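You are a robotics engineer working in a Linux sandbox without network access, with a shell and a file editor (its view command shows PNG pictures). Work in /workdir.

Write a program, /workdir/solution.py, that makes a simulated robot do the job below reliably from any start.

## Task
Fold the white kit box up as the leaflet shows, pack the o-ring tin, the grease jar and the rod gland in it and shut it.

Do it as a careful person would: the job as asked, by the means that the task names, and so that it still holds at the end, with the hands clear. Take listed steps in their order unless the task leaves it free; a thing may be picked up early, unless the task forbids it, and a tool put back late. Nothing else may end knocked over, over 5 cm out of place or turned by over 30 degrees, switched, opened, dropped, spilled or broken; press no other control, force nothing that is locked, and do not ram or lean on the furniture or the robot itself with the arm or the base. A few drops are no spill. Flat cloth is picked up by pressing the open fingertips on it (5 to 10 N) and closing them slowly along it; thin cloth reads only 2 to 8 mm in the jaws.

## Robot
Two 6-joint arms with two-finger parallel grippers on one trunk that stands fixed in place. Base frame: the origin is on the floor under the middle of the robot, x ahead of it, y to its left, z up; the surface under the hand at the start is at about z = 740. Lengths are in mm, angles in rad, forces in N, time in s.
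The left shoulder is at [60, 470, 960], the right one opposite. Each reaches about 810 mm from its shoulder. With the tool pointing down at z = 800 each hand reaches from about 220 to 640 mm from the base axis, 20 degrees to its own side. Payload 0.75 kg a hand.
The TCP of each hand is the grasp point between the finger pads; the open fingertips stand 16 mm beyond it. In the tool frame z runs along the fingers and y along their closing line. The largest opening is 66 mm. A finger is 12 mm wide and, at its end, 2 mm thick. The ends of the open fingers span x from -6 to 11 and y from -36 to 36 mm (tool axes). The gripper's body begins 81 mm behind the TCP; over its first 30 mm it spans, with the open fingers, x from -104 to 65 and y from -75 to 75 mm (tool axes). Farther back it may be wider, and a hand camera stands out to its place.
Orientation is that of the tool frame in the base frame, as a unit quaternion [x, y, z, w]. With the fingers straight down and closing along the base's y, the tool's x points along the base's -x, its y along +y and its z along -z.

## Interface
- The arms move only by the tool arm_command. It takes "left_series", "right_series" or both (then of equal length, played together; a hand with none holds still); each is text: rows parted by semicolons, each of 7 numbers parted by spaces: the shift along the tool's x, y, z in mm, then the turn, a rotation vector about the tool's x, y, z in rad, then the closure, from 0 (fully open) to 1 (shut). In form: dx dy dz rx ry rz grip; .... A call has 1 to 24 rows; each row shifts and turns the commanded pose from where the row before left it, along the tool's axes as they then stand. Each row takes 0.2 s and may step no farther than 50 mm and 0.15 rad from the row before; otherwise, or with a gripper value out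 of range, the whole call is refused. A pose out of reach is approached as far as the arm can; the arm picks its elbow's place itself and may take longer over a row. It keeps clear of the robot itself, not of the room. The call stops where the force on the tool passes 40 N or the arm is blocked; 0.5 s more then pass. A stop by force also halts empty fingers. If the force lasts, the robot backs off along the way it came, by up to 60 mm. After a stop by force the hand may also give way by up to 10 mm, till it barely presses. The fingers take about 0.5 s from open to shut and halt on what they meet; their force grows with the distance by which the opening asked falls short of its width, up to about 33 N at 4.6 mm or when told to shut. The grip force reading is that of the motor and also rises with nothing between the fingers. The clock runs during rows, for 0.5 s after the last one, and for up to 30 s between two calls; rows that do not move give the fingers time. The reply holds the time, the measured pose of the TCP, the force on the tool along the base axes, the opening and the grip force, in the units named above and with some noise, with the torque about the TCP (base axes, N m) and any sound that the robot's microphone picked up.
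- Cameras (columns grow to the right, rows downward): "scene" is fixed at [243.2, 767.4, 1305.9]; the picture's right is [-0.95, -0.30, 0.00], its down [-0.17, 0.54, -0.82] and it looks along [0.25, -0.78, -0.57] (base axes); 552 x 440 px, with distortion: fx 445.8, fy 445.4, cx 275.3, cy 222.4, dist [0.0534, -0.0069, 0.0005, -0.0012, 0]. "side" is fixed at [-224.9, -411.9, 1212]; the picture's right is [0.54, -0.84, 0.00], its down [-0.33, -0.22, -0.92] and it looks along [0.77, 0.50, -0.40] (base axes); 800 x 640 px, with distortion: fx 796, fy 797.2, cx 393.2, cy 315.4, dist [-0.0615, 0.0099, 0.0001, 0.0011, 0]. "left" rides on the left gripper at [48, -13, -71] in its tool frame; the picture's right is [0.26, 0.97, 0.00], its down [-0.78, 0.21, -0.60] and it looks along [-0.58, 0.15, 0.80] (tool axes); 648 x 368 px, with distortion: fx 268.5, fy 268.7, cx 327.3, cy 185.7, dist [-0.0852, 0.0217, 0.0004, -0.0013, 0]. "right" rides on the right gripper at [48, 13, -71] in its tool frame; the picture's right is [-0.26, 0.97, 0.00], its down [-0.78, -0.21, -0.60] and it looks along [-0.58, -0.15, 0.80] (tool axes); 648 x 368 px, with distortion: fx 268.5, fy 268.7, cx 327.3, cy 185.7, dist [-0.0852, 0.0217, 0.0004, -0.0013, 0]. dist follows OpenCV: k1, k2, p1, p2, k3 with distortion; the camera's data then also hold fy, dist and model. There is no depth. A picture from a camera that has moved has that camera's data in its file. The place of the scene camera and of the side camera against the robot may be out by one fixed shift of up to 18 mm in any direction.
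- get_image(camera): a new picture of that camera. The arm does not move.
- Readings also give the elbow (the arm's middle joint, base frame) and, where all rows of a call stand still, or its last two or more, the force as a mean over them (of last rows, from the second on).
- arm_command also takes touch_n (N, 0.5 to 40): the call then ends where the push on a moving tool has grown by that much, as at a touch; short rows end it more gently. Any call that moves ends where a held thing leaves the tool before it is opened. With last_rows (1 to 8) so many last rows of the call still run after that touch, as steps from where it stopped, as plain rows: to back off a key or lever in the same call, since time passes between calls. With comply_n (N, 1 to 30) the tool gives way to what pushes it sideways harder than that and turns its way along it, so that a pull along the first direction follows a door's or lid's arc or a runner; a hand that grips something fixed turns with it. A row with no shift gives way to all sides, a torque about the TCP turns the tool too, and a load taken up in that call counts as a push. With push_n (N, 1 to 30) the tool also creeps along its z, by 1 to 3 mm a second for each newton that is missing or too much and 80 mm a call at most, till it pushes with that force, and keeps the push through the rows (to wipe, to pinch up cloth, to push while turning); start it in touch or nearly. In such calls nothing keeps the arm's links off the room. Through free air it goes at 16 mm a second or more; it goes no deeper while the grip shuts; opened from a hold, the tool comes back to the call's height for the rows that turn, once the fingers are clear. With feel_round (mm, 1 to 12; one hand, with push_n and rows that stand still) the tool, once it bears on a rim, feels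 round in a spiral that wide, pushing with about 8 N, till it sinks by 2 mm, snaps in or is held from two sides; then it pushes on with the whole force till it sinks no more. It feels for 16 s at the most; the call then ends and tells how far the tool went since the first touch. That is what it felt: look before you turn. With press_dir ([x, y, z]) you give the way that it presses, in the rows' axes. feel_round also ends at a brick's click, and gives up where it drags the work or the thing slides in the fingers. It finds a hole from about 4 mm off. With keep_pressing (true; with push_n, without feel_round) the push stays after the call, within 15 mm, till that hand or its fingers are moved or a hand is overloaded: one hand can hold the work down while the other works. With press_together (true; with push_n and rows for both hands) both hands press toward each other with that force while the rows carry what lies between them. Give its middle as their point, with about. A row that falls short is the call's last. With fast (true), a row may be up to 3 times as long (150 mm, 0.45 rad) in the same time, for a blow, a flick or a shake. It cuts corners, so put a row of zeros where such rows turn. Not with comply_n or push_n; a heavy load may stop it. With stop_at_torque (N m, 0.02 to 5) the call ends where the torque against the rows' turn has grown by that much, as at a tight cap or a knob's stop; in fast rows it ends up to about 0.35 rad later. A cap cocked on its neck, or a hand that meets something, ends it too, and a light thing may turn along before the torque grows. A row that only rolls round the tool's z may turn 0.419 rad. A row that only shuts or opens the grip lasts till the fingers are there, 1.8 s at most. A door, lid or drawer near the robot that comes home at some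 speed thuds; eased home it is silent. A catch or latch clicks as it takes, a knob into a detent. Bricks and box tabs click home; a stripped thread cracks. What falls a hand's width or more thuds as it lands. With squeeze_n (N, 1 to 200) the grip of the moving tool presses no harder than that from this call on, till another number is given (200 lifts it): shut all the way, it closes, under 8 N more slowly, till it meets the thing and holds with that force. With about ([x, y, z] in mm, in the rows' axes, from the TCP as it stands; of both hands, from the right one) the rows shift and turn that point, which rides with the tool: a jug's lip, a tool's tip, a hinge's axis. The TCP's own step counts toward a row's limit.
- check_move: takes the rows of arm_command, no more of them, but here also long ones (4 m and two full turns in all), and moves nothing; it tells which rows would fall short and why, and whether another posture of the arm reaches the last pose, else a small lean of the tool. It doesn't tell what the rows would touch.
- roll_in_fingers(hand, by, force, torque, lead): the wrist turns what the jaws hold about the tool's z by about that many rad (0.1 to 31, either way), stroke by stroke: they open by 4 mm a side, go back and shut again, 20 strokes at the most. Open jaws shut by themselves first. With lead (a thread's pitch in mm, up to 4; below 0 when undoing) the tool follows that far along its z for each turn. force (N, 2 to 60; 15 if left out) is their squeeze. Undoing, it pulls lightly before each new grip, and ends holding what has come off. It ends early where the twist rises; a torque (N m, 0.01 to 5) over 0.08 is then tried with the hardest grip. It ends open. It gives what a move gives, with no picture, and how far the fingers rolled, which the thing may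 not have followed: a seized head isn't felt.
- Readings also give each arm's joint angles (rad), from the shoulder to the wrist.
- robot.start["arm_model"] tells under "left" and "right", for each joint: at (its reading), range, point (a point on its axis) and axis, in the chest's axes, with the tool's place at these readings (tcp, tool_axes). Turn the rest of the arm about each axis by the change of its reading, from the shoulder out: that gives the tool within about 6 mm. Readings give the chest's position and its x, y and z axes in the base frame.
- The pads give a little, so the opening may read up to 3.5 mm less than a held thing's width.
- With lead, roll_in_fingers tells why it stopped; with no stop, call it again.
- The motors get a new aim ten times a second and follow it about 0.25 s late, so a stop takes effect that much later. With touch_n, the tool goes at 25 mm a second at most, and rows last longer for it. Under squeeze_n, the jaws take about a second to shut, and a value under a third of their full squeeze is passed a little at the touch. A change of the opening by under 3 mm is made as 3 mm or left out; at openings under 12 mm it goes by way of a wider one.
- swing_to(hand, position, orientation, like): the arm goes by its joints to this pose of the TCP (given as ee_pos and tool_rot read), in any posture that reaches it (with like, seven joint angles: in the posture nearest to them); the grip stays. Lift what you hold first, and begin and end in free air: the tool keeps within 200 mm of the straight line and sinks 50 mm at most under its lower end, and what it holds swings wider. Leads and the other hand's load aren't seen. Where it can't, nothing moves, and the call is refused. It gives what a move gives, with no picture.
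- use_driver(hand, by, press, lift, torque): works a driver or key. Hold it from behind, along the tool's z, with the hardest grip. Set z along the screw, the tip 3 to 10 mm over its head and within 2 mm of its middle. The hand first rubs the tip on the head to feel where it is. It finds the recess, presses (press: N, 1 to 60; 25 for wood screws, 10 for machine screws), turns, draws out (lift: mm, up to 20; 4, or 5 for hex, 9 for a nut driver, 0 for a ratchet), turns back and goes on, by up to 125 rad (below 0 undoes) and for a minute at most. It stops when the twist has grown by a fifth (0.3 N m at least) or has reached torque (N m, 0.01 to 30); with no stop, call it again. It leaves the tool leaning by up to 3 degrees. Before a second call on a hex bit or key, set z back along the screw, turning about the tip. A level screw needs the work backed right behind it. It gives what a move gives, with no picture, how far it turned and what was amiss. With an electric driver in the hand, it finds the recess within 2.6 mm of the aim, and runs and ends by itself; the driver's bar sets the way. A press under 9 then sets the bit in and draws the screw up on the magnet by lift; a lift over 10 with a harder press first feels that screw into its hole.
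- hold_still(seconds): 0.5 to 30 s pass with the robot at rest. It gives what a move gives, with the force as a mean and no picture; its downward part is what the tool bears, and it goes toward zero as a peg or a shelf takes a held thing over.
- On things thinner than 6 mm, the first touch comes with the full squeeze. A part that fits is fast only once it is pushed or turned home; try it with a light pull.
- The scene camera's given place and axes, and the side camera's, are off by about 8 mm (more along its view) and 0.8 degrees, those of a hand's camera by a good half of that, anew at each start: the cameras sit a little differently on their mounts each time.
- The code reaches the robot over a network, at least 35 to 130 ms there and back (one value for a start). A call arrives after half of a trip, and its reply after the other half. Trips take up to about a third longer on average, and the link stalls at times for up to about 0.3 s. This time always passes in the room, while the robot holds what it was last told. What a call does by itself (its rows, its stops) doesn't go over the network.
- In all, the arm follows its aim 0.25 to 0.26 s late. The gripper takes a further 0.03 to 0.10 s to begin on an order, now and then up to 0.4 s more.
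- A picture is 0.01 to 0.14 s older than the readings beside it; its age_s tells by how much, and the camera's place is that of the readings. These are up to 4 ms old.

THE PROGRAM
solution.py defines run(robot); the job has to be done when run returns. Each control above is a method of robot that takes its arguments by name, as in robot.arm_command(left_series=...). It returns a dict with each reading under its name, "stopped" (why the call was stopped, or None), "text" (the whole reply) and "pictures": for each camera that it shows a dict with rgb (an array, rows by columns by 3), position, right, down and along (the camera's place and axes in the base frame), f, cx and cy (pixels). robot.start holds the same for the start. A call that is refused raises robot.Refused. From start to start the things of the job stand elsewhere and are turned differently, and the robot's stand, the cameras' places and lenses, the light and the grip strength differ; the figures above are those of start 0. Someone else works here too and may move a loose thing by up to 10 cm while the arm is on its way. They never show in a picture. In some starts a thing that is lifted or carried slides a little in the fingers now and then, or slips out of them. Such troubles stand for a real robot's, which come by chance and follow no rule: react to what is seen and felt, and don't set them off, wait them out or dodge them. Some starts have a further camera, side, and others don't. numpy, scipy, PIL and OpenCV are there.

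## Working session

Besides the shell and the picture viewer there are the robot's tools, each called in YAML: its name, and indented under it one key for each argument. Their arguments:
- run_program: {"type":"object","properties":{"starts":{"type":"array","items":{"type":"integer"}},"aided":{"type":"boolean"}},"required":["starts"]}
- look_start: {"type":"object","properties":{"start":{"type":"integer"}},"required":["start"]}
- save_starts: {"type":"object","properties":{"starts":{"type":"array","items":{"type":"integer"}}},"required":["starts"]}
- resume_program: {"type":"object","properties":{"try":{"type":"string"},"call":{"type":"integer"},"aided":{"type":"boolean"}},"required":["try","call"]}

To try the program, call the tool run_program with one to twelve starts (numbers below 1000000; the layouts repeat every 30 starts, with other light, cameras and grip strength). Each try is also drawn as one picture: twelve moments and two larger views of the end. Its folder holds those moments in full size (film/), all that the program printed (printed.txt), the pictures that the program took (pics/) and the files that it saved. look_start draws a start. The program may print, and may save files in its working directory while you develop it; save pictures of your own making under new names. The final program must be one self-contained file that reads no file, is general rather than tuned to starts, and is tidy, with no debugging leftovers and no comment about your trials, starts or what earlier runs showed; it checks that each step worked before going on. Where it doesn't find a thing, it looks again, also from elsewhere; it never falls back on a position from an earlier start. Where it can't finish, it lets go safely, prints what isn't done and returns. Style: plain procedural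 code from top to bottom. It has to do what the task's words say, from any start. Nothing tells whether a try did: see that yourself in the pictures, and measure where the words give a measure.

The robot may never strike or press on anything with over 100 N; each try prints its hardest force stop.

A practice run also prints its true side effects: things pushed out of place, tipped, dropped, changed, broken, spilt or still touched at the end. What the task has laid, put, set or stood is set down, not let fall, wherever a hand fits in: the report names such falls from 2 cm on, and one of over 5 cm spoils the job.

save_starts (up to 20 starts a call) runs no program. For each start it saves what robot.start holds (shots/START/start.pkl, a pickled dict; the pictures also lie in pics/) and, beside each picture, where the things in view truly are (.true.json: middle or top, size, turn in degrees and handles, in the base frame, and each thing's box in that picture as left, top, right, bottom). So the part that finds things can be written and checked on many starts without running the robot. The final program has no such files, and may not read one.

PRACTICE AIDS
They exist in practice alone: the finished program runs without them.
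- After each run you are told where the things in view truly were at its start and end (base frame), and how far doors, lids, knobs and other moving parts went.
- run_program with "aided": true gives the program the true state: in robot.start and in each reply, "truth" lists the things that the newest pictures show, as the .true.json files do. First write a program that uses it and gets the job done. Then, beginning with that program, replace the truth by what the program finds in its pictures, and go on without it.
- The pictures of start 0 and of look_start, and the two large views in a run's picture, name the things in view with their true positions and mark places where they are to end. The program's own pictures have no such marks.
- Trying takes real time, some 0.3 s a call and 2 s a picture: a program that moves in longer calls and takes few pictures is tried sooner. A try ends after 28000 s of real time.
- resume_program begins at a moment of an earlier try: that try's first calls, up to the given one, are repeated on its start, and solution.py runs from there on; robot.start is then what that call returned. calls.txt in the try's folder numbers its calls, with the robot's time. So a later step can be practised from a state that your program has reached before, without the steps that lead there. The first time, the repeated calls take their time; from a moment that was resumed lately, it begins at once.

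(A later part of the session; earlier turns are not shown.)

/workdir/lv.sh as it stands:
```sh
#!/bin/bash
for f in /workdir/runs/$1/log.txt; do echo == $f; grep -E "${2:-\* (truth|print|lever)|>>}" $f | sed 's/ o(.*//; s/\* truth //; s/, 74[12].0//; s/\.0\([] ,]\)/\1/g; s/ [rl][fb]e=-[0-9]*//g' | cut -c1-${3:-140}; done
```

run_program:
  starts: [0,2,13,7]
  aided: true

```text
start 0: the program ran to its end; ended at 1094 s after 558 calls; force stops 0; side effects: none; picture: runs/088_start0/film.png
truly, at the start (base frame, mm): white kit box middle [455.0, 49.0, 741.0], turned 8.0 degrees; o-ring tin middle [486.0, -245.0, 751.0], turned 2.0 degrees; white kit box inside top [455.0, 51.0, 743.0], turned 8.0 degrees; grease jar middle [586.0, -260.0, 752.0], turned -37.0 degrees; rod gland middle [350.0, -176.0, 751.0], turned -132.0 degrees; white kit box left side middle [333.0, 32.0, 741.0], turned to 0.0 degrees (shut 90.0, open 0.0); white kit box left back ear middle [318.0, 143.0, 741.0], turned to 0.0 degrees (shut 90.0, open 0.0); white kit box inner wall middle [479.0, -122.0, 741.0], turned to -0.0 degrees (shut 90.0, open 0.0); white kit box back wall middle [439.0, 161.0, 741.0], turned to -0.0 degrees (shut 90.0, open 0.0); white kit box left front ear middle [349.0, -80.0, 741.0], turned to -0.0 degrees (shut 90.0, open 0.0); white kit box wall top middle [475.0, -93.0, 741.0], turned to -0.0 degrees (shut 90.0, open 0.0); white kit box left lid wing middle [312.0, 256.0, 741.0], turned to 0.0 degrees (shut 90.0, open 0.0); white kit box front wall middle [470.0, -63.0, 741.0], turned to -0.0 degrees (shut 90.0, open 0.0); white kit box lid middle [424.0, 268.0, 741.0], turned to 0.0 degrees (shut 90.0, open 0.0); white kit box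 right side middle [577.0, 66.0, 741.0], turned to 0.0 degrees (shut 90.0, open 0.0); white kit box right back ear middle [561.0, 177.0, 741.0], turned to 0.0 degrees (shut 90.0, open 0.0)
truly, at the end (base frame, mm): white kit box middle [362.0, -12.0, 741.0], turned -16.0 degrees; o-ring tin middle [313.0, -9.0, 754.0], turned -41.0 degrees; white kit box inside top [362.0, -10.0, 743.0], turned -16.0 degrees; grease jar middle [369.0, -1.0, 755.0], turned -75.0 degrees; rod gland middle [409.0, -35.0, 754.0], turned 177.0 degrees; white kit box wall top middle [340.0, -92.0, 795.0], turned to 85.0 degrees (shut 90.0, open 0.0); white kit box front wall middle [339.0, -95.0, 768.0], turned to 89.5 degrees (shut 90.0, open 0.0); white kit box lid flap middle [342.0, -84.0, 773.0], turned to 87.4 degrees (shut 90.0, open 0.0); white kit box left front ear middle [275.0, -74.0, 768.0], turned to 89.6 degrees (shut 90.0, open 0.0); white kit box inner wall middle [341.0, -89.0, 769.0], turned to 94.2 degrees (shut 90.0, open 0.0); white kit box right front ear middle [404.0, -110.0, 768.0], turned to 89.6 degrees (shut 90.0, open 0.0); white kit box lid middle [364.0, -5.0, 795.0], turned to 92.3 degrees (shut 90.0, open 0.0); white kit box left lid wing middle [274.0, 17.0, 774.0], turned to 89.1 degrees (shut 90.0, open 0.0); white kit box left side middle [269.0, 14.0, 768.0], turned to 89.9 degrees (shut 90.0, open 0.0); white kit box right lid wing middle [452.0, -33.0, 774.0], turned to 88.2 degrees (shut 90.0, open 0.0); white kit box right side middle [455.0, -38.0, 768.0], turned to 89.7 degrees (shut 90.0, open 0.0)
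truly, parts that move: white kit box left side turns from 90 (shut) to 0 (open) degrees: 0 at the start, 0 to 159.4 on the way, 89.9 at the end; white kit box left back ear turns from 90 (shut) to 0 (open) degrees: 0 at the start, -72.8 to 156.9 on the way, 89.5 at the end; white kit box inner wall turns from 90 (shut) to 0 (open) degrees: -0 at the start, -0 to 109.6 on the way, 94.2 at the end; white kit box back wall turns from 90 (shut) to 0 (open) degrees: -0 at the start, -2.4 to 90.5 on the way, 87.6 at the end; white kit box left front ear turns from 90 (shut) to 0 (open) degrees: -0 at the start, -72.9 to 156.7 on the way, 89.6 at the end; white kit box wall top turns from 90 (shut) to 0 (open) degrees: -0 at the start, -0.4 to 97.6 on the way, 85 at the end; white kit box left lid wing turns from 90 (shut) to 0 (open) degrees: 0 at the start, 0 to 153.2 on the way, 89.1 at the end; white kit box front wall turns from 90 (shut) to 0 (open) degrees: -0 at the start, -0.6 to 90.5 on the way, 89.5 at the end
The box is folded, packed and shut.

start 2: the program ran to its end; ended at 1115 s after 575 calls; force stops 0; side effects: none; picture: runs/088_start2/film.png
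truly, at the start (base frame, mm): white kit box middle [327.0, 68.0, 741.0], turned -17.0 degrees; o-ring tin middle [379.0, -245.0, 751.0], turned -63.0 degrees; white kit box inside top [328.0, 69.0, 743.0], turned -17.0 degrees; grease jar middle [431.0, -143.0, 752.0], turned -85.0 degrees; rod gland middle [525.0, -182.0, 751.0], turned -127.0 degrees; white kit box right side middle [445.0, 32.0, 741.0], turned to 0.0 degrees (shut 90.0, open 0.0); white kit box back wall middle [361.0, 176.0, 741.0], turned to -0.0 degrees (shut 90.0, open 0.0); white kit box front wall middle [294.0, -41.0, 741.0], turned to -0.0 degrees (shut 90.0, open 0.0); white kit box left side middle [210.0, 104.0, 741.0], turned to 0.0 degrees (shut 90.0, open 0.0); white kit box wall top middle [286.0, -69.0, 741.0], turned to -0.0 degrees (shut 90.0, open 0.0); white kit box right back ear middle [478.0, 139.0, 741.0], turned to 0.0 degrees (shut 90.0, open 0.0); white kit box right front ear middle [412.0, -76.0, 741.0], turned to -0.0 degrees (shut 90.0, open 0.0); white kit box inner wall middle [277.0, -97.0, 741.0], turned to -0.0 degrees (shut 90.0, open 0.0); white kit box left back ear middle [243.0, 211.0, 741.0], turned to 0.0 degrees (shut 90.0, open 0.0); white kit box left front ear middle [177.0, -4.0, 741.0], turned to -0.0 degrees (shut 90.0, open 0.0); white kit box lid middle [392.0, 279.0, 741.0], turned to 0.0 degrees (shut 90.0, open 0.0)
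truly, at the end (base frame, mm): white kit box middle [366.0, -7.0, 741.0], turned -15.0 degrees; o-ring tin middle [317.0, -2.0, 754.0], turned -113.0 degrees; white kit box inside top [366.0, -5.0, 743.0], turned -15.0 degrees; grease jar middle [373.0, 5.0, 755.0], turned -142.0 degrees; rod gland middle [414.0, -30.0, 754.0], turned -174.0 degrees; white kit box wall top middle [344.0, -88.0, 795.0], turned to 85.9 degrees (shut 90.0, open 0.0); white kit box front wall middle [343.0, -91.0, 768.0], turned to 89.5 degrees (shut 90.0, open 0.0); white kit box lid flap middle [346.0, -80.0, 773.0], turned to 87.6 degrees (shut 90.0, open 0.0); white kit box inner wall middle [345.0, -84.0, 769.0], turned to 93.3 degrees (shut 90.0, open 0.0); white kit box left front ear middle [279.0, -70.0, 768.0], turned to 89.6 degrees (shut 90.0, open 0.0); white kit box right front ear middle [409.0, -105.0, 768.0], turned to 89.6 degrees (shut 90.0, open 0.0); white kit box lid middle [368.0, 0.0, 795.0], turned to 92.1 degrees (shut 90.0, open 0.0); white kit box left lid wing middle [278.0, 21.0, 774.0], turned to 89.2 degrees (shut 90.0, open 0.0); white kit box left side middle [273.0, 18.0, 768.0], turned to 90.2 degrees (shut 90.0, open 0.0); white kit box right lid wing middle [456.0, -28.0, 774.0], turned to 88.1 degrees (shut 90.0, open 0.0); white kit box right side middle [459.0, -32.0, 768.0], turned to 90.0 degrees (shut 90.0, open 0.0)
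truly, parts that move: white kit box right side turns from 90 (shut) to 0 (open) degrees: 0 at the start, 0 to 158.7 on the way, 90 at the end; white kit box back wall turns from 90 (shut) to 0 (open) degrees: -0 at the start, -2 to 90.5 on the way, 87.6 at the end; white kit box front wall turns from 90 (shut) to 0 (open) degrees: -0 at the start, -0.1 to 90.5 on the way, 89.5 at the end; white kit box left side turns from 90 (shut) to 0 (open) degrees: 0 at the start, 0 to 158.3 on the way, 90.2 at the end; white kit box wall top turns from 90 (shut) to 0 (open) degrees: -0 at the start, -0.4 to 98.1 on the way, 85.9 at the end; white kit box right back ear turns from 90 (shut) to 0 (open) degrees: 0 at the start, -66.2 to 156.7 on the way, 89.5 at the end; white kit box right front ear turns from 90 (shut) to 0 (open) degrees: -0 at the start, -70.7 to 156.3 on the way, 89.6 at the end; white kit box inner wall turns from 90 (shut) to 0 (open) degrees: -0 at the start, -0 to 109.4 on the way, 93.3 at the end
The box is folded, packed and shut.

start 13: the program ran to its end; ended at 1115 s after 560 calls; force stops 0; side effects: none; picture: runs/088_start13/film.png
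truly, at the start (base frame, mm): white kit box middle [418.0, 53.0, 741.0], turned -11.0 degrees; o-ring tin middle [311.0, -264.0, 751.0], turned -135.0 degrees; white kit box inside top [419.0, 54.0, 743.0], turned -11.0 degrees; grease jar middle [469.0, -228.0, 752.0], turned 2.0 degrees; rod gland middle [547.0, -319.0, 751.0], turned 169.0 degrees; white kit box front wall middle [397.0, -58.0, 741.0], turned to -0.0 degrees (shut 90.0, open 0.0); white kit box left front ear middle [276.0, -34.0, 741.0], turned to -0.0 degrees (shut 90.0, open 0.0); white kit box left side middle [298.0, 76.0, 741.0], turned to 0.0 degrees (shut 90.0, open 0.0); white kit box wall top middle [391.0, -88.0, 741.0], turned to -0.0 degrees (shut 90.0, open 0.0); white kit box inner wall middle [385.0, -117.0, 741.0], turned to -0.0 degrees (shut 90.0, open 0.0); white kit box left back ear middle [319.0, 187.0, 741.0], turned to 0.0 degrees (shut 90.0, open 0.0); white kit box back wall middle [440.0, 164.0, 741.0], turned to -0.0 degrees (shut 90.0, open 0.0); white kit box right front ear middle [518.0, -81.0, 741.0], turned to -0.0 degrees (shut 90.0, open 0.0); white kit box right side middle [539.0, 29.0, 741.0], turned to 0.0 degrees (shut 90.0, open 0.0); white kit box right back ear middle [561.0, 140.0, 741.0], turned to 0.0 degrees (shut 90.0, open 0.0); white kit box lid middle [461.0, 270.0, 741.0], turned to 0.0 degrees (shut 90.0, open 0.0)
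truly, at the end (base frame, mm): white kit box middle [363.0, -5.0, 741.0], turned -14.0 degrees; o-ring tin middle [313.0, -2.0, 754.0], turned 171.0 degrees; white kit box inside top [363.0, -4.0, 743.0], turned -14.0 degrees; grease jar middle [369.0, 8.0, 755.0], turned -42.0 degrees; rod gland middle [410.0, -28.0, 754.0], turned 141.0 degrees; white kit box wall top middle [342.0, -86.0, 795.0], turned to 85.6 degrees (shut 90.0, open 0.0); white kit box front wall middle [341.0, -90.0, 768.0], turned to 89.5 degrees (shut 90.0, open 0.0); white kit box inner wall middle [343.0, -83.0, 769.0], turned to 93.6 degrees (shut 90.0, open 0.0); white kit box left front ear middle [277.0, -69.0, 768.0], turned to 89.6 degrees (shut 90.0, open 0.0); white kit box lid flap middle [344.0, -79.0, 767.0], turned to 87.5 degrees (shut 90.0, open 0.0); white kit box right front ear middle [407.0, -103.0, 768.0], turned to 89.6 degrees (shut 90.0, open 0.0); white kit box lid middle [364.0, 0.0, 792.0], turned to 92.6 degrees (shut 90.0, open 0.0); white kit box left lid wing middle [274.0, 20.0, 771.0], turned to 89.2 degrees (shut 90.0, open 0.0); white kit box left side middle [269.0, 19.0, 768.0], turned to 89.6 degrees (shut 90.0, open 0.0); white kit box right lid wing middle [453.0, -26.0, 771.0], turned to 88.1 degrees (shut 90.0, open 0.0); white kit box right side middle [456.0, -30.0, 768.0], turned to 89.9 degrees (shut 90.0, open 0.0)
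truly, parts that move: white kit box front wall turns from 90 (shut) to 0 (open) degrees: -0 at the start, -0.1 to 90.5 on the way, 89.5 at the end; white kit box left front ear turns from 90 (shut) to 0 (open) degrees: -0 at the start, -57.7 to 156.2 on the way, 89.6 at the end; white kit box left side turns from 90 (shut) to 0 (open) degrees: 0 at the start, 0 to 155.1 on the way, 89.6 at the end; white kit box wall top turns from 90 (shut) to 0 (open) degrees: -0 at the start, -0.3 to 98.1 on the way, 85.6 at the end; white kit box inner wall turns from 90 (shut) to 0 (open) degrees: -0 at the start, -0 to 107.4 on the way, 93.6 at the end; white kit box left back ear turns from 90 (shut) to 0 (open) degrees: 0 at the start, -57.7 to 157.1 on the way, 91.3 at the end; white kit box back wall turns from 90 (shut) to 0 (open) degrees: -0 at the start, -2.6 to 90.5 on the way, 89.4 at the end; white kit box right front ear turns from 90 (shut) to 0 (open) degrees: -0 at the start, -70.4 to 156.4 on the way, 89.6 at the end
The box is folded, packed and shut.

start 7: the program ran to its end; ended at 1141 s after 587 calls; force stops 0; side effects: none; picture: runs/088_start7/film.png
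truly, at the start (base frame, mm): white kit box middle [401.0, 111.0, 741.0], turned -1.0 degrees; o-ring tin middle [496.0, -212.0, 751.0], turned -165.0 degrees; white kit box inside top [401.0, 113.0, 743.0], turned -1.0 degrees; grease jar middle [422.0, -141.0, 752.0], turned -65.0 degrees; rod gland middle [587.0, -193.0, 751.0], turned 30.0 degrees; white kit box inner wall middle [399.0, -61.0, 741.0], turned to -0.0 degrees (shut 90.0, open 0.0); white kit box wall top middle [399.0, -32.0, 741.0], turned to -0.0 degrees (shut 90.0, open 0.0); white kit box left front ear middle [277.0, 0.0, 741.0], turned to -0.0 degrees (shut 90.0, open 0.0); white kit box front wall middle [400.0, -2.0, 741.0], turned to -0.0 degrees (shut 90.0, open 0.0); white kit box left side middle [278.0, 113.0, 741.0], turned to 0.0 degrees (shut 90.0, open 0.0); white kit box left back ear middle [279.0, 225.0, 741.0], turned to 0.0 degrees (shut 90.0, open 0.0); white kit box right front ear middle [523.0, -3.0, 741.0], turned to -0.0 degrees (shut 90.0, open 0.0); white kit box back wall middle [402.0, 224.0, 741.0], turned to -0.0 degrees (shut 90.0, open 0.0); white kit box left lid wing middle [291.0, 337.0, 741.0], turned to 0.0 degrees (shut 90.0, open 0.0); white kit box right side middle [524.0, 110.0, 741.0], turned to 0.0 degrees (shut 90.0, open 0.0); white kit box lid middle [404.0, 332.0, 741.0], turned to 0.0 degrees (shut 90.0, open 0.0)
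truly, at the end (base frame, mm): white kit box middle [363.0, -13.0, 741.0], turned -15.0 degrees; o-ring tin middle [314.0, -10.0, 754.0], turned 149.0 degrees; white kit box inside top [364.0, -12.0, 743.0], turned -15.0 degrees; grease jar middle [370.0, -2.0, 755.0], turned -122.0 degrees; rod gland middle [412.0, -37.0, 754.0], turned -13.0 degrees; white kit box wall top middle [341.0, -94.0, 795.0], turned to 85.4 degrees (shut 90.0, open 0.0); white kit box front wall middle [341.0, -97.0, 768.0], turned to 89.5 degrees (shut 90.0, open 0.0); white kit box lid flap middle [344.0, -86.0, 773.0], turned to 87.4 degrees (shut 90.0, open 0.0); white kit box inner wall middle [342.0, -90.0, 769.0], turned to 93.8 degrees (shut 90.0, open 0.0); white kit box left front ear middle [277.0, -76.0, 768.0], turned to 89.6 degrees (shut 90.0, open 0.0); white kit box right front ear middle [406.0, -111.0, 768.0], turned to 89.6 degrees (shut 90.0, open 0.0); white kit box lid middle [365.0, -6.0, 795.0], turned to 92.3 degrees (shut 90.0, open 0.0); white kit box left lid wing middle [275.0, 14.0, 774.0], turned to 88.9 degrees (shut 90.0, open 0.0); white kit box left side middle [270.0, 12.0, 768.0], turned to 90.1 degrees (shut 90.0, open 0.0); white kit box right lid wing middle [454.0, -34.0, 774.0], turned to 88.1 degrees (shut 90.0, open 0.0); white kit box right side middle [456.0, -39.0, 768.0], turned to 89.8 degrees (shut 90.0, open 0.0)
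truly, parts that move: white kit box inner wall turns from 90 (shut) to 0 (open) degrees: -0 at the start, -0 to 108.6 on the way, 93.8 at the end; white kit box wall top turns from 90 (shut) to 0 (open) degrees: -0 at the start, -0.3 to 97.9 on the way, 85.4 at the end; white kit box left front ear turns from 90 (shut) to 0 (open) degrees: -0 at the start, -67.9 to 156.6 on the way, 89.6 at the end; white kit box front wall turns from 90 (shut) to 0 (open) degrees: -0 at the start, -0.3 to 90.5 on the way, 89.5 at the end; white kit box left side turns from 90 (shut) to 0 (open) degrees: 0 at the start, 0 to 158.3 on the way, 90.1 at the end; white kit box left back ear turns from 90 (shut) to 0 (open) degrees: 0 at the start, -67.9 to 156.7 on the way, 89.5 at the end; white kit box right front ear turns from 90 (shut) to 0 (open) degrees: -0 at the start, -53.5 to 156.1 on the way, 89.6 at the end; white kit box back wall turns from 90 (shut) to 0 (open) degrees: -0 at the start, -2.2 to 90.5 on the way, 87.6 at the end
The box is folded, packed and shut.
```

```bash
cd /workdir; ./lv.sh 088_start13 '\* (look|items|print|crash|end)|>>|calib|mount' 130; for s in 0 2 7; do ./lv.sh 088_start$s '\* (print|crash|end)|>>' 150; done
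```

```text
== /workdir/runs/088_start13/log.txt
#3 mount left [np.float64(1.0), np.float64(0.7666666666666667)]
#4 mount right [np.float64(1.0), np.float64(0.8666666666666667)]
#9     survey/calibrate/travel l t=11 at [-60.3   0.  218.3] err [-0.3  0.  -1.7] F [-6.7, 9, 0] op 65.9 d 530
#10 calib left 282 [ -3.8  -0.2  -2.9 -12.8 -14.   -9.5] chi 3.5
#11     survey/calibrate/travel l t=13 at [-41.3 -40.2 115.9] err [-1.3 -0.2 -4.1] F [1.3, -1.6, 4.9] op 65.9 d 529
#12 calib left 164 [-0.1 -0.2  0.1 -0.5 -2.7 -1.3] chi 1.8
#13     survey/calibrate/travel l t=17 at [  1.3   0.6 128.3] err [ 1.3  0.6 -1.7] F [12.1, -14, -3.9] op 65.9 d 467
#14 calib left 124 [ 0.3 -0.3 -0.  -0.3  0.4  0.5] chi 2.8
#15     calibrate/withdraw/move l t=18 at [  0.7  -0.3 144.2] err [ 1.6  0.2 -0.3] F [-0.6, 1.4, -8.9] op 65.9 d 470
#16     calibrate/withdraw/travel l t=21 at [-154.2  245.8  308.9] err [-2.8  0.7 -1.1] F [10.5, -6.9, 2.3] op 65.9 d 418
#17 calib left 430 [ 0.1 -0.1  0.   1.5  0.4  2.8] chi 5.0
#18     survey/calibrate/travel r t=24 at [-89.8 -89.9 219. ] err [ 1.4 -0.2 -1. ] F [-11.7, -22.1, -6.1] op 65.9 d 559
#19 calib right 431 [  1.4  -1.3  -5.6 -10.2   9.1   6.9] chi 4.2
#20     survey/calibrate/travel r t=26 at [-40.1 -39.9 118.3] err [-0.1  0.1 -1.7] F [2.4, 4.4, 5.7] op 65.9 d 548
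#21 calib right 184 [-0.2  0.2  0.1 -2.1  0.5  0.1] chi 2.1
#22     survey/calibrate/travel r t=30 at [  0.5  -0.6 127.2] err [ 0.5 -0.6 -2.8] F [13.9, 19, -3.7] op 65.9 d 534
#23 calib right 282 [ 0.2  0.2 -0.4  0.  -0.7 -0.1] chi 4.7
#24     calibrate/withdraw/move r t=31 at [  1.6  -1.1 142.9] err [ 1.6 -0.7 -1.5] F [0.4, -1.8, -8.7] op 65.9 d 538
#25     calibrate/withdraw/travel r t=34 at [ -87.  -277.2  264.2] err [-0.8  1.1 -0.8] F [8.7, 11.5, 2.2] op 65.9 d 394
#26 calib right 464 [ 0.   0.1  0.1 -2.7 -1.1 -0.7] chi 4.5
#31 * items o0.95(309,-272)e-2,-8 g0.87(464,-238)e-5,-10 r0.90(546,-327)e-1,-8
#33 * look 420 45 -11.8 q1.00 off -0.8 3 -8 
#47 * look 430 42 -2.6 q1.00 off -0.6 1 -9 
#48     fold_tray/calibrate/travel l t=71 at [-38.8 -37.8 118.9] err [ 1.2  2.2 -1.1] F [-12.5, 17.1, 0.9] op 65.9 d 543
#49 calib left 146 [-0.1 -0.1 -0.1  0.1 -1.8 -1. ] chi 0.6
#50     fold_tray/calibrate/travel l t=74 at [ -0.1  -0.9 110.3] err [-0.1 -0.9  0.3] F [11.6, -12.8, -5] op 65.9 d 439
#51 calib left 169 [-0.1 -0.4  0.1  1.1 -2.5 -0.4] chi 4.7
#52     fold_tray/calibrate/travel l t=78 at [-19.6  -0.9 149.2] err [ 0.4 -0.9 -0.8] F [-14.3, 16.7, -2.6] op 65.9 d 532
#53 calib left 205 [-0.2  0.1  0.   0.4 -1.5 -0.5] chi 2.7
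#54     fold_tray/calibrate/travel l t=83 at [  0.4  31.  109.7] err [ 0.4  1.  -0.3] F [11.6, -12.5, -5.2] op 65.9 d 433
#55 calib left 162 [ 0.2 -0.4 -0.1  2.   0.3  0.3] chi 4.5
#57     fold_tray/calibrate/travel l t=90 at [-111.3    1.3  108.9] err [-1.3  1.3 -1.1] F [3.5, -7.6, -6.9] op 65.9 d 429
#58 calib left 259 [-0.3 -0.2  0.3 -0.4 -0.4  0. ] chi 8.3
#59     fold_tray/calibrate/travel l t=94 at [-89.1  98.2 129.7] err [ 0.9 -1.8 -0.3] F [-10.2, 10.2, -0.4] op 65.9 d 476
#60 calib left 291 [ 0.3  0.  -0.1  0.7  0.9  0.3] chi 4.5
#61     calibrate/withdraw/move l t=95 at [-88.9  98.6 143.6] err [ 0.9 -1.3 -1.4] F [-1.5, 1.9, -7.4] op 65.9 d 480
#62     calibrate/withdraw/travel l t=98 at [-115.4  272.4  310.7] err [-1.4 -0.2  0.7] F [11, -6.6, 4.7] op 65.9 d 418
#63 calib left 435 [ 0.1  0.  -0.1  1.3  1.4  1.8] chi 7.7
#64     fold_tray/calibrate/travel r t=102 at [-38.5 -40.  119.9] err [ 1.5 -0.  -0.1] F [-13.8, -19.8, -0.6] op 65.8 d 551
#65 calib right 150 [-0.1  0.   0.2  0.3  0.3 -0.2] chi 2.3
#66     fold_tray/calibrate/travel r t=105 at [ -0.5   1.4 109.4] err [-0.5  1.4 -0.6] F [13, 18.5, -5.8] op 65.8 d 505
#67 calib right 165 [ 0.1  0.4  0.2 -1.1  0.2  0.1] chi 3.3
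#68     fold_tray/calibrate/travel r t=109 at [-43.  -37.  149.8] err [ 0.7  1.3 -0.2] F [-10.9, -16.9, -1.1] op 65.8 d 556
#69 calib right 292 [ 0.  -0.   0.   0.2 -0.6 -0.2] chi 0.8
#70     fold_tray/calibrate/travel r t=113 at [ -1.1  29.9 108.5] err [-1.1 -0.1 -1.5] F [-2, -2.9, 4.9] op 65.8 d 545
#71 calib right 272 [ 0.3  0.4 -0.  -0.4  0.3  0.4] chi 7.8
#73     fold_tray/calibrate/travel r t=120 at [-109.6   -0.7  109.4] err [ 0.4 -0.7 -0.6] F [8.6, 20.1, -6.1] op 65.8 d 511
#74 calib right 273 [ 0.2  0.4  0.1 -1.4 -1.5 -0.5] chi 7.7
#75     fold_tray/calibrate/travel r t=124 at [-89.3 -98.9 130.3] err [0.7 1.1 0.3] F [-13, -18.8, -1.3] op 65.8 d 543
#76 calib right 269 [ 0.2  0.1  0.1 -0.9 -0.2 -0.6] chi 3.3
#77     calibrate/withdraw/move r t=126 at [ -89.8 -100.1  145.3] err [0.  0.1 0.3] F [-2.2, -0.8, -7.8] op 65.8 d 546
#78     calibrate/withdraw/travel r t=129 at [-136.4 -260.4  265.8] err [-0.1 -1.1  0.8] F [9.7, 11.7, 3.8] op 65.8 d 394
#79 calib right 454 [ 0.1  0.3  0.1 -1.8  0.7 -1.3] chi 3.0
#106 * look 440 45 -3.6 q0.99 off -0.6 2 -9 ls=16
#120 * look 437 42 -1.9 q0.99 off -0.9 1 -9 
#138 * look 435 46 -1.7 q0.99 off -0.7 2 -9 ls=88
#152 * look 372 23 -1.1 q0.99 off -1.1 1 -8 
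#179 * look 355 26 -0.9 q0.96 off -0.9 2 -7 rs=18
#193 * look 343 17 -0.1 q0.95 off -1.1 1 -7 
#209 * look 340 13 0.6 q0.94 off -1.4 1 -7 rs=91(0)
#227 * look 339 11 0.4 q0.94 off -0.6 0 -7 rbe=89(-34)
#245 * look 338 13 0.7 q0.93 off -1.3 1 -6 rfe=91
#259 * look 370 24 -0.4 q0.96 off -1.4 1 -8 
#278 * look 368 21 -0.6 q0.95 off -0.6 1 -7 lbe=89
#297 * look 367 23 -0.5 q0.94 off -0.5 2 -7 lfe=89
#310 * look 361 26 2.3 q0.91 off -0.7 1 -7 fw=17
#326 * look 359 29 2.2 q0.89 off -0.8 1 -7 fw=47
#343 * look 358 32 2.3 q0.91 off -0.7 1 -6 fw=42 wt=48 iw=0
#384 >> ['heard: click, click']
#391 * look 359 43 2 q0.90 off -1 0 -7 fw=89 wt=91 iw=97(91) rfe=85(90) ls=89
#402 * look 357 55 -14.9 q0.94 off -0.9 3 -7 
#415 * look 356 55 -14.5 q0.86 off -0.5 3 -6 bw=31 l=0
#458 * look 356 56 -14.5 q0.93 off -0.5 3 -6 lf=71 rlw=89 llw=91
#469 * look 365 -10 -15.3 q0.94 off -1.3 2 -6 
#474 * items o0.96(308,-272)e-3,-8 g0.87(464,-238)e-5,-10 r0.86(545,-329)e-2,-10
#476 * items o0.91(308,-270)e-3,-6
#486 * items o0.97(318,-7)e3,-7
#490 * look 365 -10 -15.3 q0.94 off -1.3 2 -6 
#495 * items o0.97(316,-6)e1,-6 g0.87(464,-238)e-5,-10 r0.84(545,-329)e-2,-10
#497 * items g0.88(465,-237)e-4,-9
#507 * items g0.79(373,3)e2,-7
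#511 * look 364 -10 -15.3 q0.94 off -1.3 2 -6 
#516 * items o0.96(316,-6)e1,-6 g0.80(372,2)e1,-8 r0.84(546,-330)e-1,-11
#518 * items r0.90(543,-329)e-4,-10
#528 * items r0.85(413,-33)e1,-8
#532 * look 364 -10 -15.4 q0.94 off -1.4 2 -6 
#537 * items o0.97(316,-6)e1,-6 g0.79(372,3)e1,-7 r0.72(413,-33)e1,-8
#560 * look 362 -12 -15.4 q0.98 off -1.4 1 -7 bw=89 l=91 lf=67(88) rlw=59(88) llw=84(89)
#560 * print The box is folded, packed and shut.
#560 * end sim 1115 real 560 Sun Dec 27 13:15:39 2026
== /workdir/runs/088_start0/log.txt
#382 >> ['heard: click, click']
#558 * print The box is folded, packed and shut.
#558 * end sim 1094 real 558 Sun Dec 27 13:15:40 2026
== /workdir/runs/088_start2/log.txt
#402 >> ['heard: click, click']
#575 * print The box is folded, packed and shut.
#575 * end sim 1114 real 557 Sun Dec 27 13:15:39 2026
== /workdir/runs/088_start7/log.txt
#209 >> ['stopped in row 3 (right hand): the held thing left the tool; the commanded pose is now the measured one']
#407 >> ['heard: click, click']
#587 * print The box is folded, packed and shut.
#587 * end sim 1140 real 557 Sun Dec 27 13:15:39 2026
```

View /workdir/runs/088_start13/film.png

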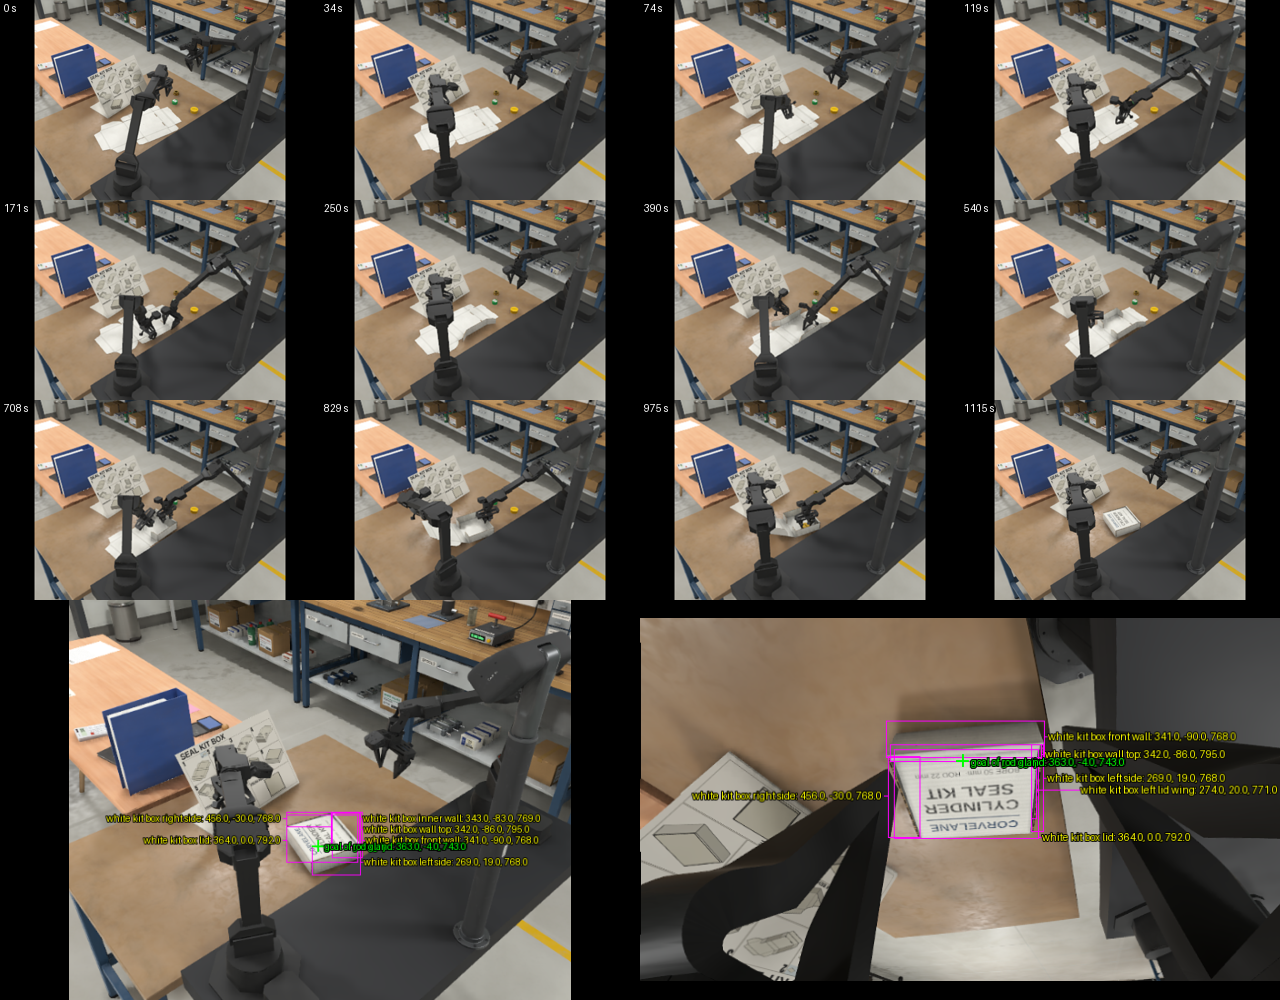

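run_program:
  starts: [31,33,34,35,36,38,39,40,41,42,44,45]
  aided: true

```text
start 31: the program ran to its end; ended at 1112 s after 560 calls; force stops 0; side effects: none; picture: runs/089_start31/film.png
truly, at the start (base frame, mm): white kit box middle [406.0, 84.0, 741.0], turned -5.0 degrees; o-ring tin middle [422.0, -319.0, 751.0], turned -129.0 degrees; white kit box inside top [406.0, 85.0, 743.0], turned -5.0 degrees; grease jar middle [303.0, -162.0, 752.0], turned -130.0 degrees; rod gland middle [499.0, -224.0, 751.0], turned -173.0 degrees; white kit box front wall middle [396.0, -29.0, 741.0], turned to -0.0 degrees (shut 90.0, open 0.0); white kit box wall top middle [393.0, -59.0, 741.0], turned to -0.0 degrees (shut 90.0, open 0.0); white kit box left front ear middle [273.0, -17.0, 741.0], turned to -0.0 degrees (shut 90.0, open 0.0); white kit box left side middle [284.0, 95.0, 741.0], turned to 0.0 degrees (shut 90.0, open 0.0); white kit box inner wall middle [390.0, -88.0, 741.0], turned to -0.0 degrees (shut 90.0, open 0.0); white kit box right front ear middle [518.0, -40.0, 741.0], turned to -0.0 degrees (shut 90.0, open 0.0); white kit box right side middle [529.0, 72.0, 741.0], turned to 0.0 degrees (shut 90.0, open 0.0); white kit box back wall middle [417.0, 196.0, 741.0], turned to -0.0 degrees (shut 90.0, open 0.0); white kit box left back ear middle [294.0, 207.0, 741.0], turned to 0.0 degrees (shut 90.0, open 0.0); white kit box right back ear middle [539.0, 184.0, 741.0], turned to 0.0 degrees (shut 90.0, open 0.0); white kit box lid middle [427.0, 304.0, 741.0], turned to 0.0 degrees (shut 90.0, open 0.0)
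truly, at the end (base frame, mm): white kit box middle [363.0, -17.0, 741.0], turned -16.0 degrees; o-ring tin middle [312.0, -11.0, 754.0], turned -167.0 degrees; white kit box inside top [363.0, -16.0, 743.0], turned -16.0 degrees; grease jar middle [368.0, -4.0, 755.0], turned -157.0 degrees; rod gland middle [410.0, -40.0, 754.0], turned 142.0 degrees; white kit box wall top middle [340.0, -98.0, 795.0], turned to 85.0 degrees (shut 90.0, open 0.0); white kit box front wall middle [339.0, -101.0, 768.0], turned to 89.5 degrees (shut 90.0, open 0.0); white kit box lid flap middle [342.0, -90.0, 773.0], turned to 87.6 degrees (shut 90.0, open 0.0); white kit box inner wall middle [341.0, -94.0, 769.0], turned to 94.2 degrees (shut 90.0, open 0.0); white kit box left front ear middle [275.0, -79.0, 768.0], turned to 89.6 degrees (shut 90.0, open 0.0); white kit box right front ear middle [404.0, -116.0, 768.0], turned to 89.6 degrees (shut 90.0, open 0.0); white kit box lid middle [365.0, -10.0, 795.0], turned to 92.1 degrees (shut 90.0, open 0.0); white kit box left lid wing middle [275.0, 12.0, 774.0], turned to 89.6 degrees (shut 90.0, open 0.0); white kit box left side middle [270.0, 9.0, 768.0], turned to 89.9 degrees (shut 90.0, open 0.0); white kit box right lid wing middle [453.0, -39.0, 774.0], turned to 88.1 degrees (shut 90.0, open 0.0); white kit box right side middle [456.0, -44.0, 768.0], turned to 89.9 degrees (shut 90.0, open 0.0)
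truly, parts that move: white kit box front wall turns from 90 (shut) to 0 (open) degrees: -0 at the start, -0.1 to 90.5 on the way, 89.5 at the end; white kit box wall top turns from 90 (shut) to 0 (open) degrees: -0 at the start, -0.4 to 98 on the way, 85 at the end; white kit box left front ear turns from 90 (shut) to 0 (open) degrees: -0 at the start, -72.5 to 156.6 on the way, 89.6 at the end; white kit box left side turns from 90 (shut) to 0 (open) degrees: 0 at the start, 0 to 159.3 on the way, 89.9 at the end; white kit box inner wall turns from 90 (shut) to 0 (open) degrees: -0 at the start, -0 to 109.3 on the way, 94.2 at the end; white kit box right front ear turns from 90 (shut) to 0 (open) degrees: -0 at the start, -71.4 to 156.3 on the way, 89.6 at the end; white kit box right side turns from 90 (shut) to 0 (open) degrees: 0 at the start, 0 to 158.9 on the way, 89.9 at the end; white kit box back wall turns from 90 (shut) to 0 (open) degrees: -0 at the start, -2.2 to 90.5 on the way, 87.6 at the end
The box is folded, packed and shut.

start 33: the program ran to its end; ended at 1234 s after 635 calls; force stops 2, the hardest at 40 N; side effects: none; picture: runs/089_start33/film.png
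truly, at the start (base frame, mm): white kit box middle [405.0, 93.0, 741.0], turned 8.0 degrees; o-ring tin middle [538.0, -180.0, 751.0], turned -177.0 degrees; white kit box inside top [405.0, 94.0, 743.0], turned 8.0 degrees; grease jar middle [359.0, -160.0, 752.0], turned 95.0 degrees; rod gland middle [637.0, -136.0, 751.0], turned 161.0 degrees; white kit box left side middle [284.0, 74.0, 741.0], turned to 0.0 degrees (shut 90.0, open 0.0); white kit box left back ear middle [267.0, 186.0, 741.0], turned to 0.0 degrees (shut 90.0, open 0.0); white kit box back wall middle [389.0, 205.0, 741.0], turned to -0.0 degrees (shut 90.0, open 0.0); white kit box left front ear middle [300.0, -37.0, 741.0], turned to -0.0 degrees (shut 90.0, open 0.0); white kit box front wall middle [422.0, -19.0, 741.0], turned to -0.0 degrees (shut 90.0, open 0.0); white kit box wall top middle [426.0, -49.0, 741.0], turned to -0.0 degrees (shut 90.0, open 0.0); white kit box right side middle [527.0, 111.0, 741.0], turned to 0.0 degrees (shut 90.0, open 0.0); white kit box inner wall middle [431.0, -78.0, 741.0], turned to -0.0 degrees (shut 90.0, open 0.0); white kit box left lid wing middle [261.0, 298.0, 741.0], turned to 0.0 degrees (shut 90.0, open 0.0); white kit box lid middle [373.0, 311.0, 741.0], turned to 0.0 degrees (shut 90.0, open 0.0); white kit box right back ear middle [510.0, 222.0, 741.0], turned to 0.0 degrees (shut 90.0, open 0.0)
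truly, at the end (base frame, mm): white kit box middle [360.0, -15.0, 741.0], turned -15.0 degrees; o-ring tin middle [310.0, -13.0, 754.0], turned 135.0 degrees; white kit box inside top [360.0, -13.0, 743.0], turned -15.0 degrees; grease jar middle [366.0, -2.0, 755.0], turned 35.0 degrees; rod gland middle [408.0, -39.0, 754.0], turned 139.0 degrees; white kit box wall top middle [338.0, -96.0, 795.0], turned to 85.9 degrees (shut 90.0, open 0.0); white kit box front wall middle [337.0, -99.0, 768.0], turned to 89.5 degrees (shut 90.0, open 0.0); white kit box lid flap middle [340.0, -88.0, 773.0], turned to 87.7 degrees (shut 90.0, open 0.0); white kit box inner wall middle [339.0, -92.0, 769.0], turned to 93.3 degrees (shut 90.0, open 0.0); white kit box left front ear middle [273.0, -78.0, 768.0], turned to 89.6 degrees (shut 90.0, open 0.0); white kit box right front ear middle [403.0, -113.0, 768.0], turned to 89.6 degrees (shut 90.0, open 0.0); white kit box lid middle [362.0, -8.0, 795.0], turned to 92.0 degrees (shut 90.0, open 0.0); white kit box left lid wing middle [271.0, 12.0, 774.0], turned to 88.7 degrees (shut 90.0, open 0.0); white kit box left side middle [266.0, 10.0, 768.0], turned to 89.7 degrees (shut 90.0, open 0.0); white kit box right lid wing middle [450.0, -35.0, 774.0], turned to 88.1 degrees (shut 90.0, open 0.0); white kit box right side middle [453.0, -40.0, 768.0], turned to 90.2 degrees (shut 90.0, open 0.0)
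truly, parts that move: white kit box left side turns from 90 (shut) to 0 (open) degrees: 0 at the start, 0 to 147.4 on the way, 89.7 at the end; white kit box left back ear turns from 90 (shut) to 0 (open) degrees: 0 at the start, -29.2 to 155.3 on the way, 89.5 at the end; white kit box back wall turns from 90 (shut) to 0 (open) degrees: -0 at the start, -2.3 to 90.5 on the way, 87.6 at the end; white kit box left front ear turns from 90 (shut) to 0 (open) degrees: -0 at the start, -29.3 to 156.5 on the way, 89.6 at the end; white kit box front wall turns from 90 (shut) to 0 (open) degrees: -0 at the start, -0.3 to 90.5 on the way, 89.5 at the end; white kit box wall top turns from 90 (shut) to 0 (open) degrees: -0 at the start, -0.4 to 98.1 on the way, 85.9 at the end; white kit box right side turns from 90 (shut) to 0 (open) degrees: 0 at the start, 0 to 158.7 on the way, 90.2 at the end; white kit box inner wall turns from 90 (shut) to 0 (open) degrees: -0 at the start, -0 to 106.6 on the way, 93.3 at the end
making room for the blank: the jaws missed the rod gland; trying again
sliding the blank into reach: stopped in row 6 (left hand): the force on the tool passed its limit at 40 N (the readings are from after the stop); the commanded pose is now the measured one; trying again
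folding up the left side: stopped in row 8 (left hand): the force on the tool passed its limit at 40 N (the readings are from after the stop); the commanded pose is now the measured one; trying again
The box is folded, packed and shut.

start 34: the program ran to its end; ended at 1199 s after 613 calls; force stops 0; side effects: none; picture: runs/089_start34/film.png
truly, at the start (base frame, mm): white kit box middle [440.0, 98.0, 741.0], turned -15.0 degrees; o-ring tin middle [427.0, -229.0, 751.0], turned -127.0 degrees; white kit box inside top [441.0, 100.0, 743.0], turned -15.0 degrees; grease jar middle [596.0, -105.0, 752.0], turned -47.0 degrees; rod gland middle [567.0, -279.0, 751.0], turned 111.0 degrees; white kit box left side middle [321.0, 129.0, 741.0], turned to 0.0 degrees (shut 90.0, open 0.0); white kit box left front ear middle [293.0, 20.0, 741.0], turned to -0.0 degrees (shut 90.0, open 0.0); white kit box front wall middle [412.0, -12.0, 741.0], turned to -0.0 degrees (shut 90.0, open 0.0); white kit box wall top middle [404.0, -41.0, 741.0], turned to -0.0 degrees (shut 90.0, open 0.0); white kit box left back ear middle [349.0, 238.0, 741.0], turned to 0.0 degrees (shut 90.0, open 0.0); white kit box inner wall middle [397.0, -69.0, 741.0], turned to -0.0 degrees (shut 90.0, open 0.0); white kit box back wall middle [469.0, 208.0, 741.0], turned to -0.0 degrees (shut 90.0, open 0.0); white kit box right side middle [559.0, 67.0, 741.0], turned to 0.0 degrees (shut 90.0, open 0.0); white kit box right front ear middle [531.0, -42.0, 741.0], turned to -0.0 degrees (shut 90.0, open 0.0); white kit box right back ear middle [587.0, 176.0, 741.0], turned to 0.0 degrees (shut 90.0, open 0.0); white kit box left lid wing middle [387.0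, 344.0, 741.0], turned to 0.0 degrees (shut 90.0, open 0.0)
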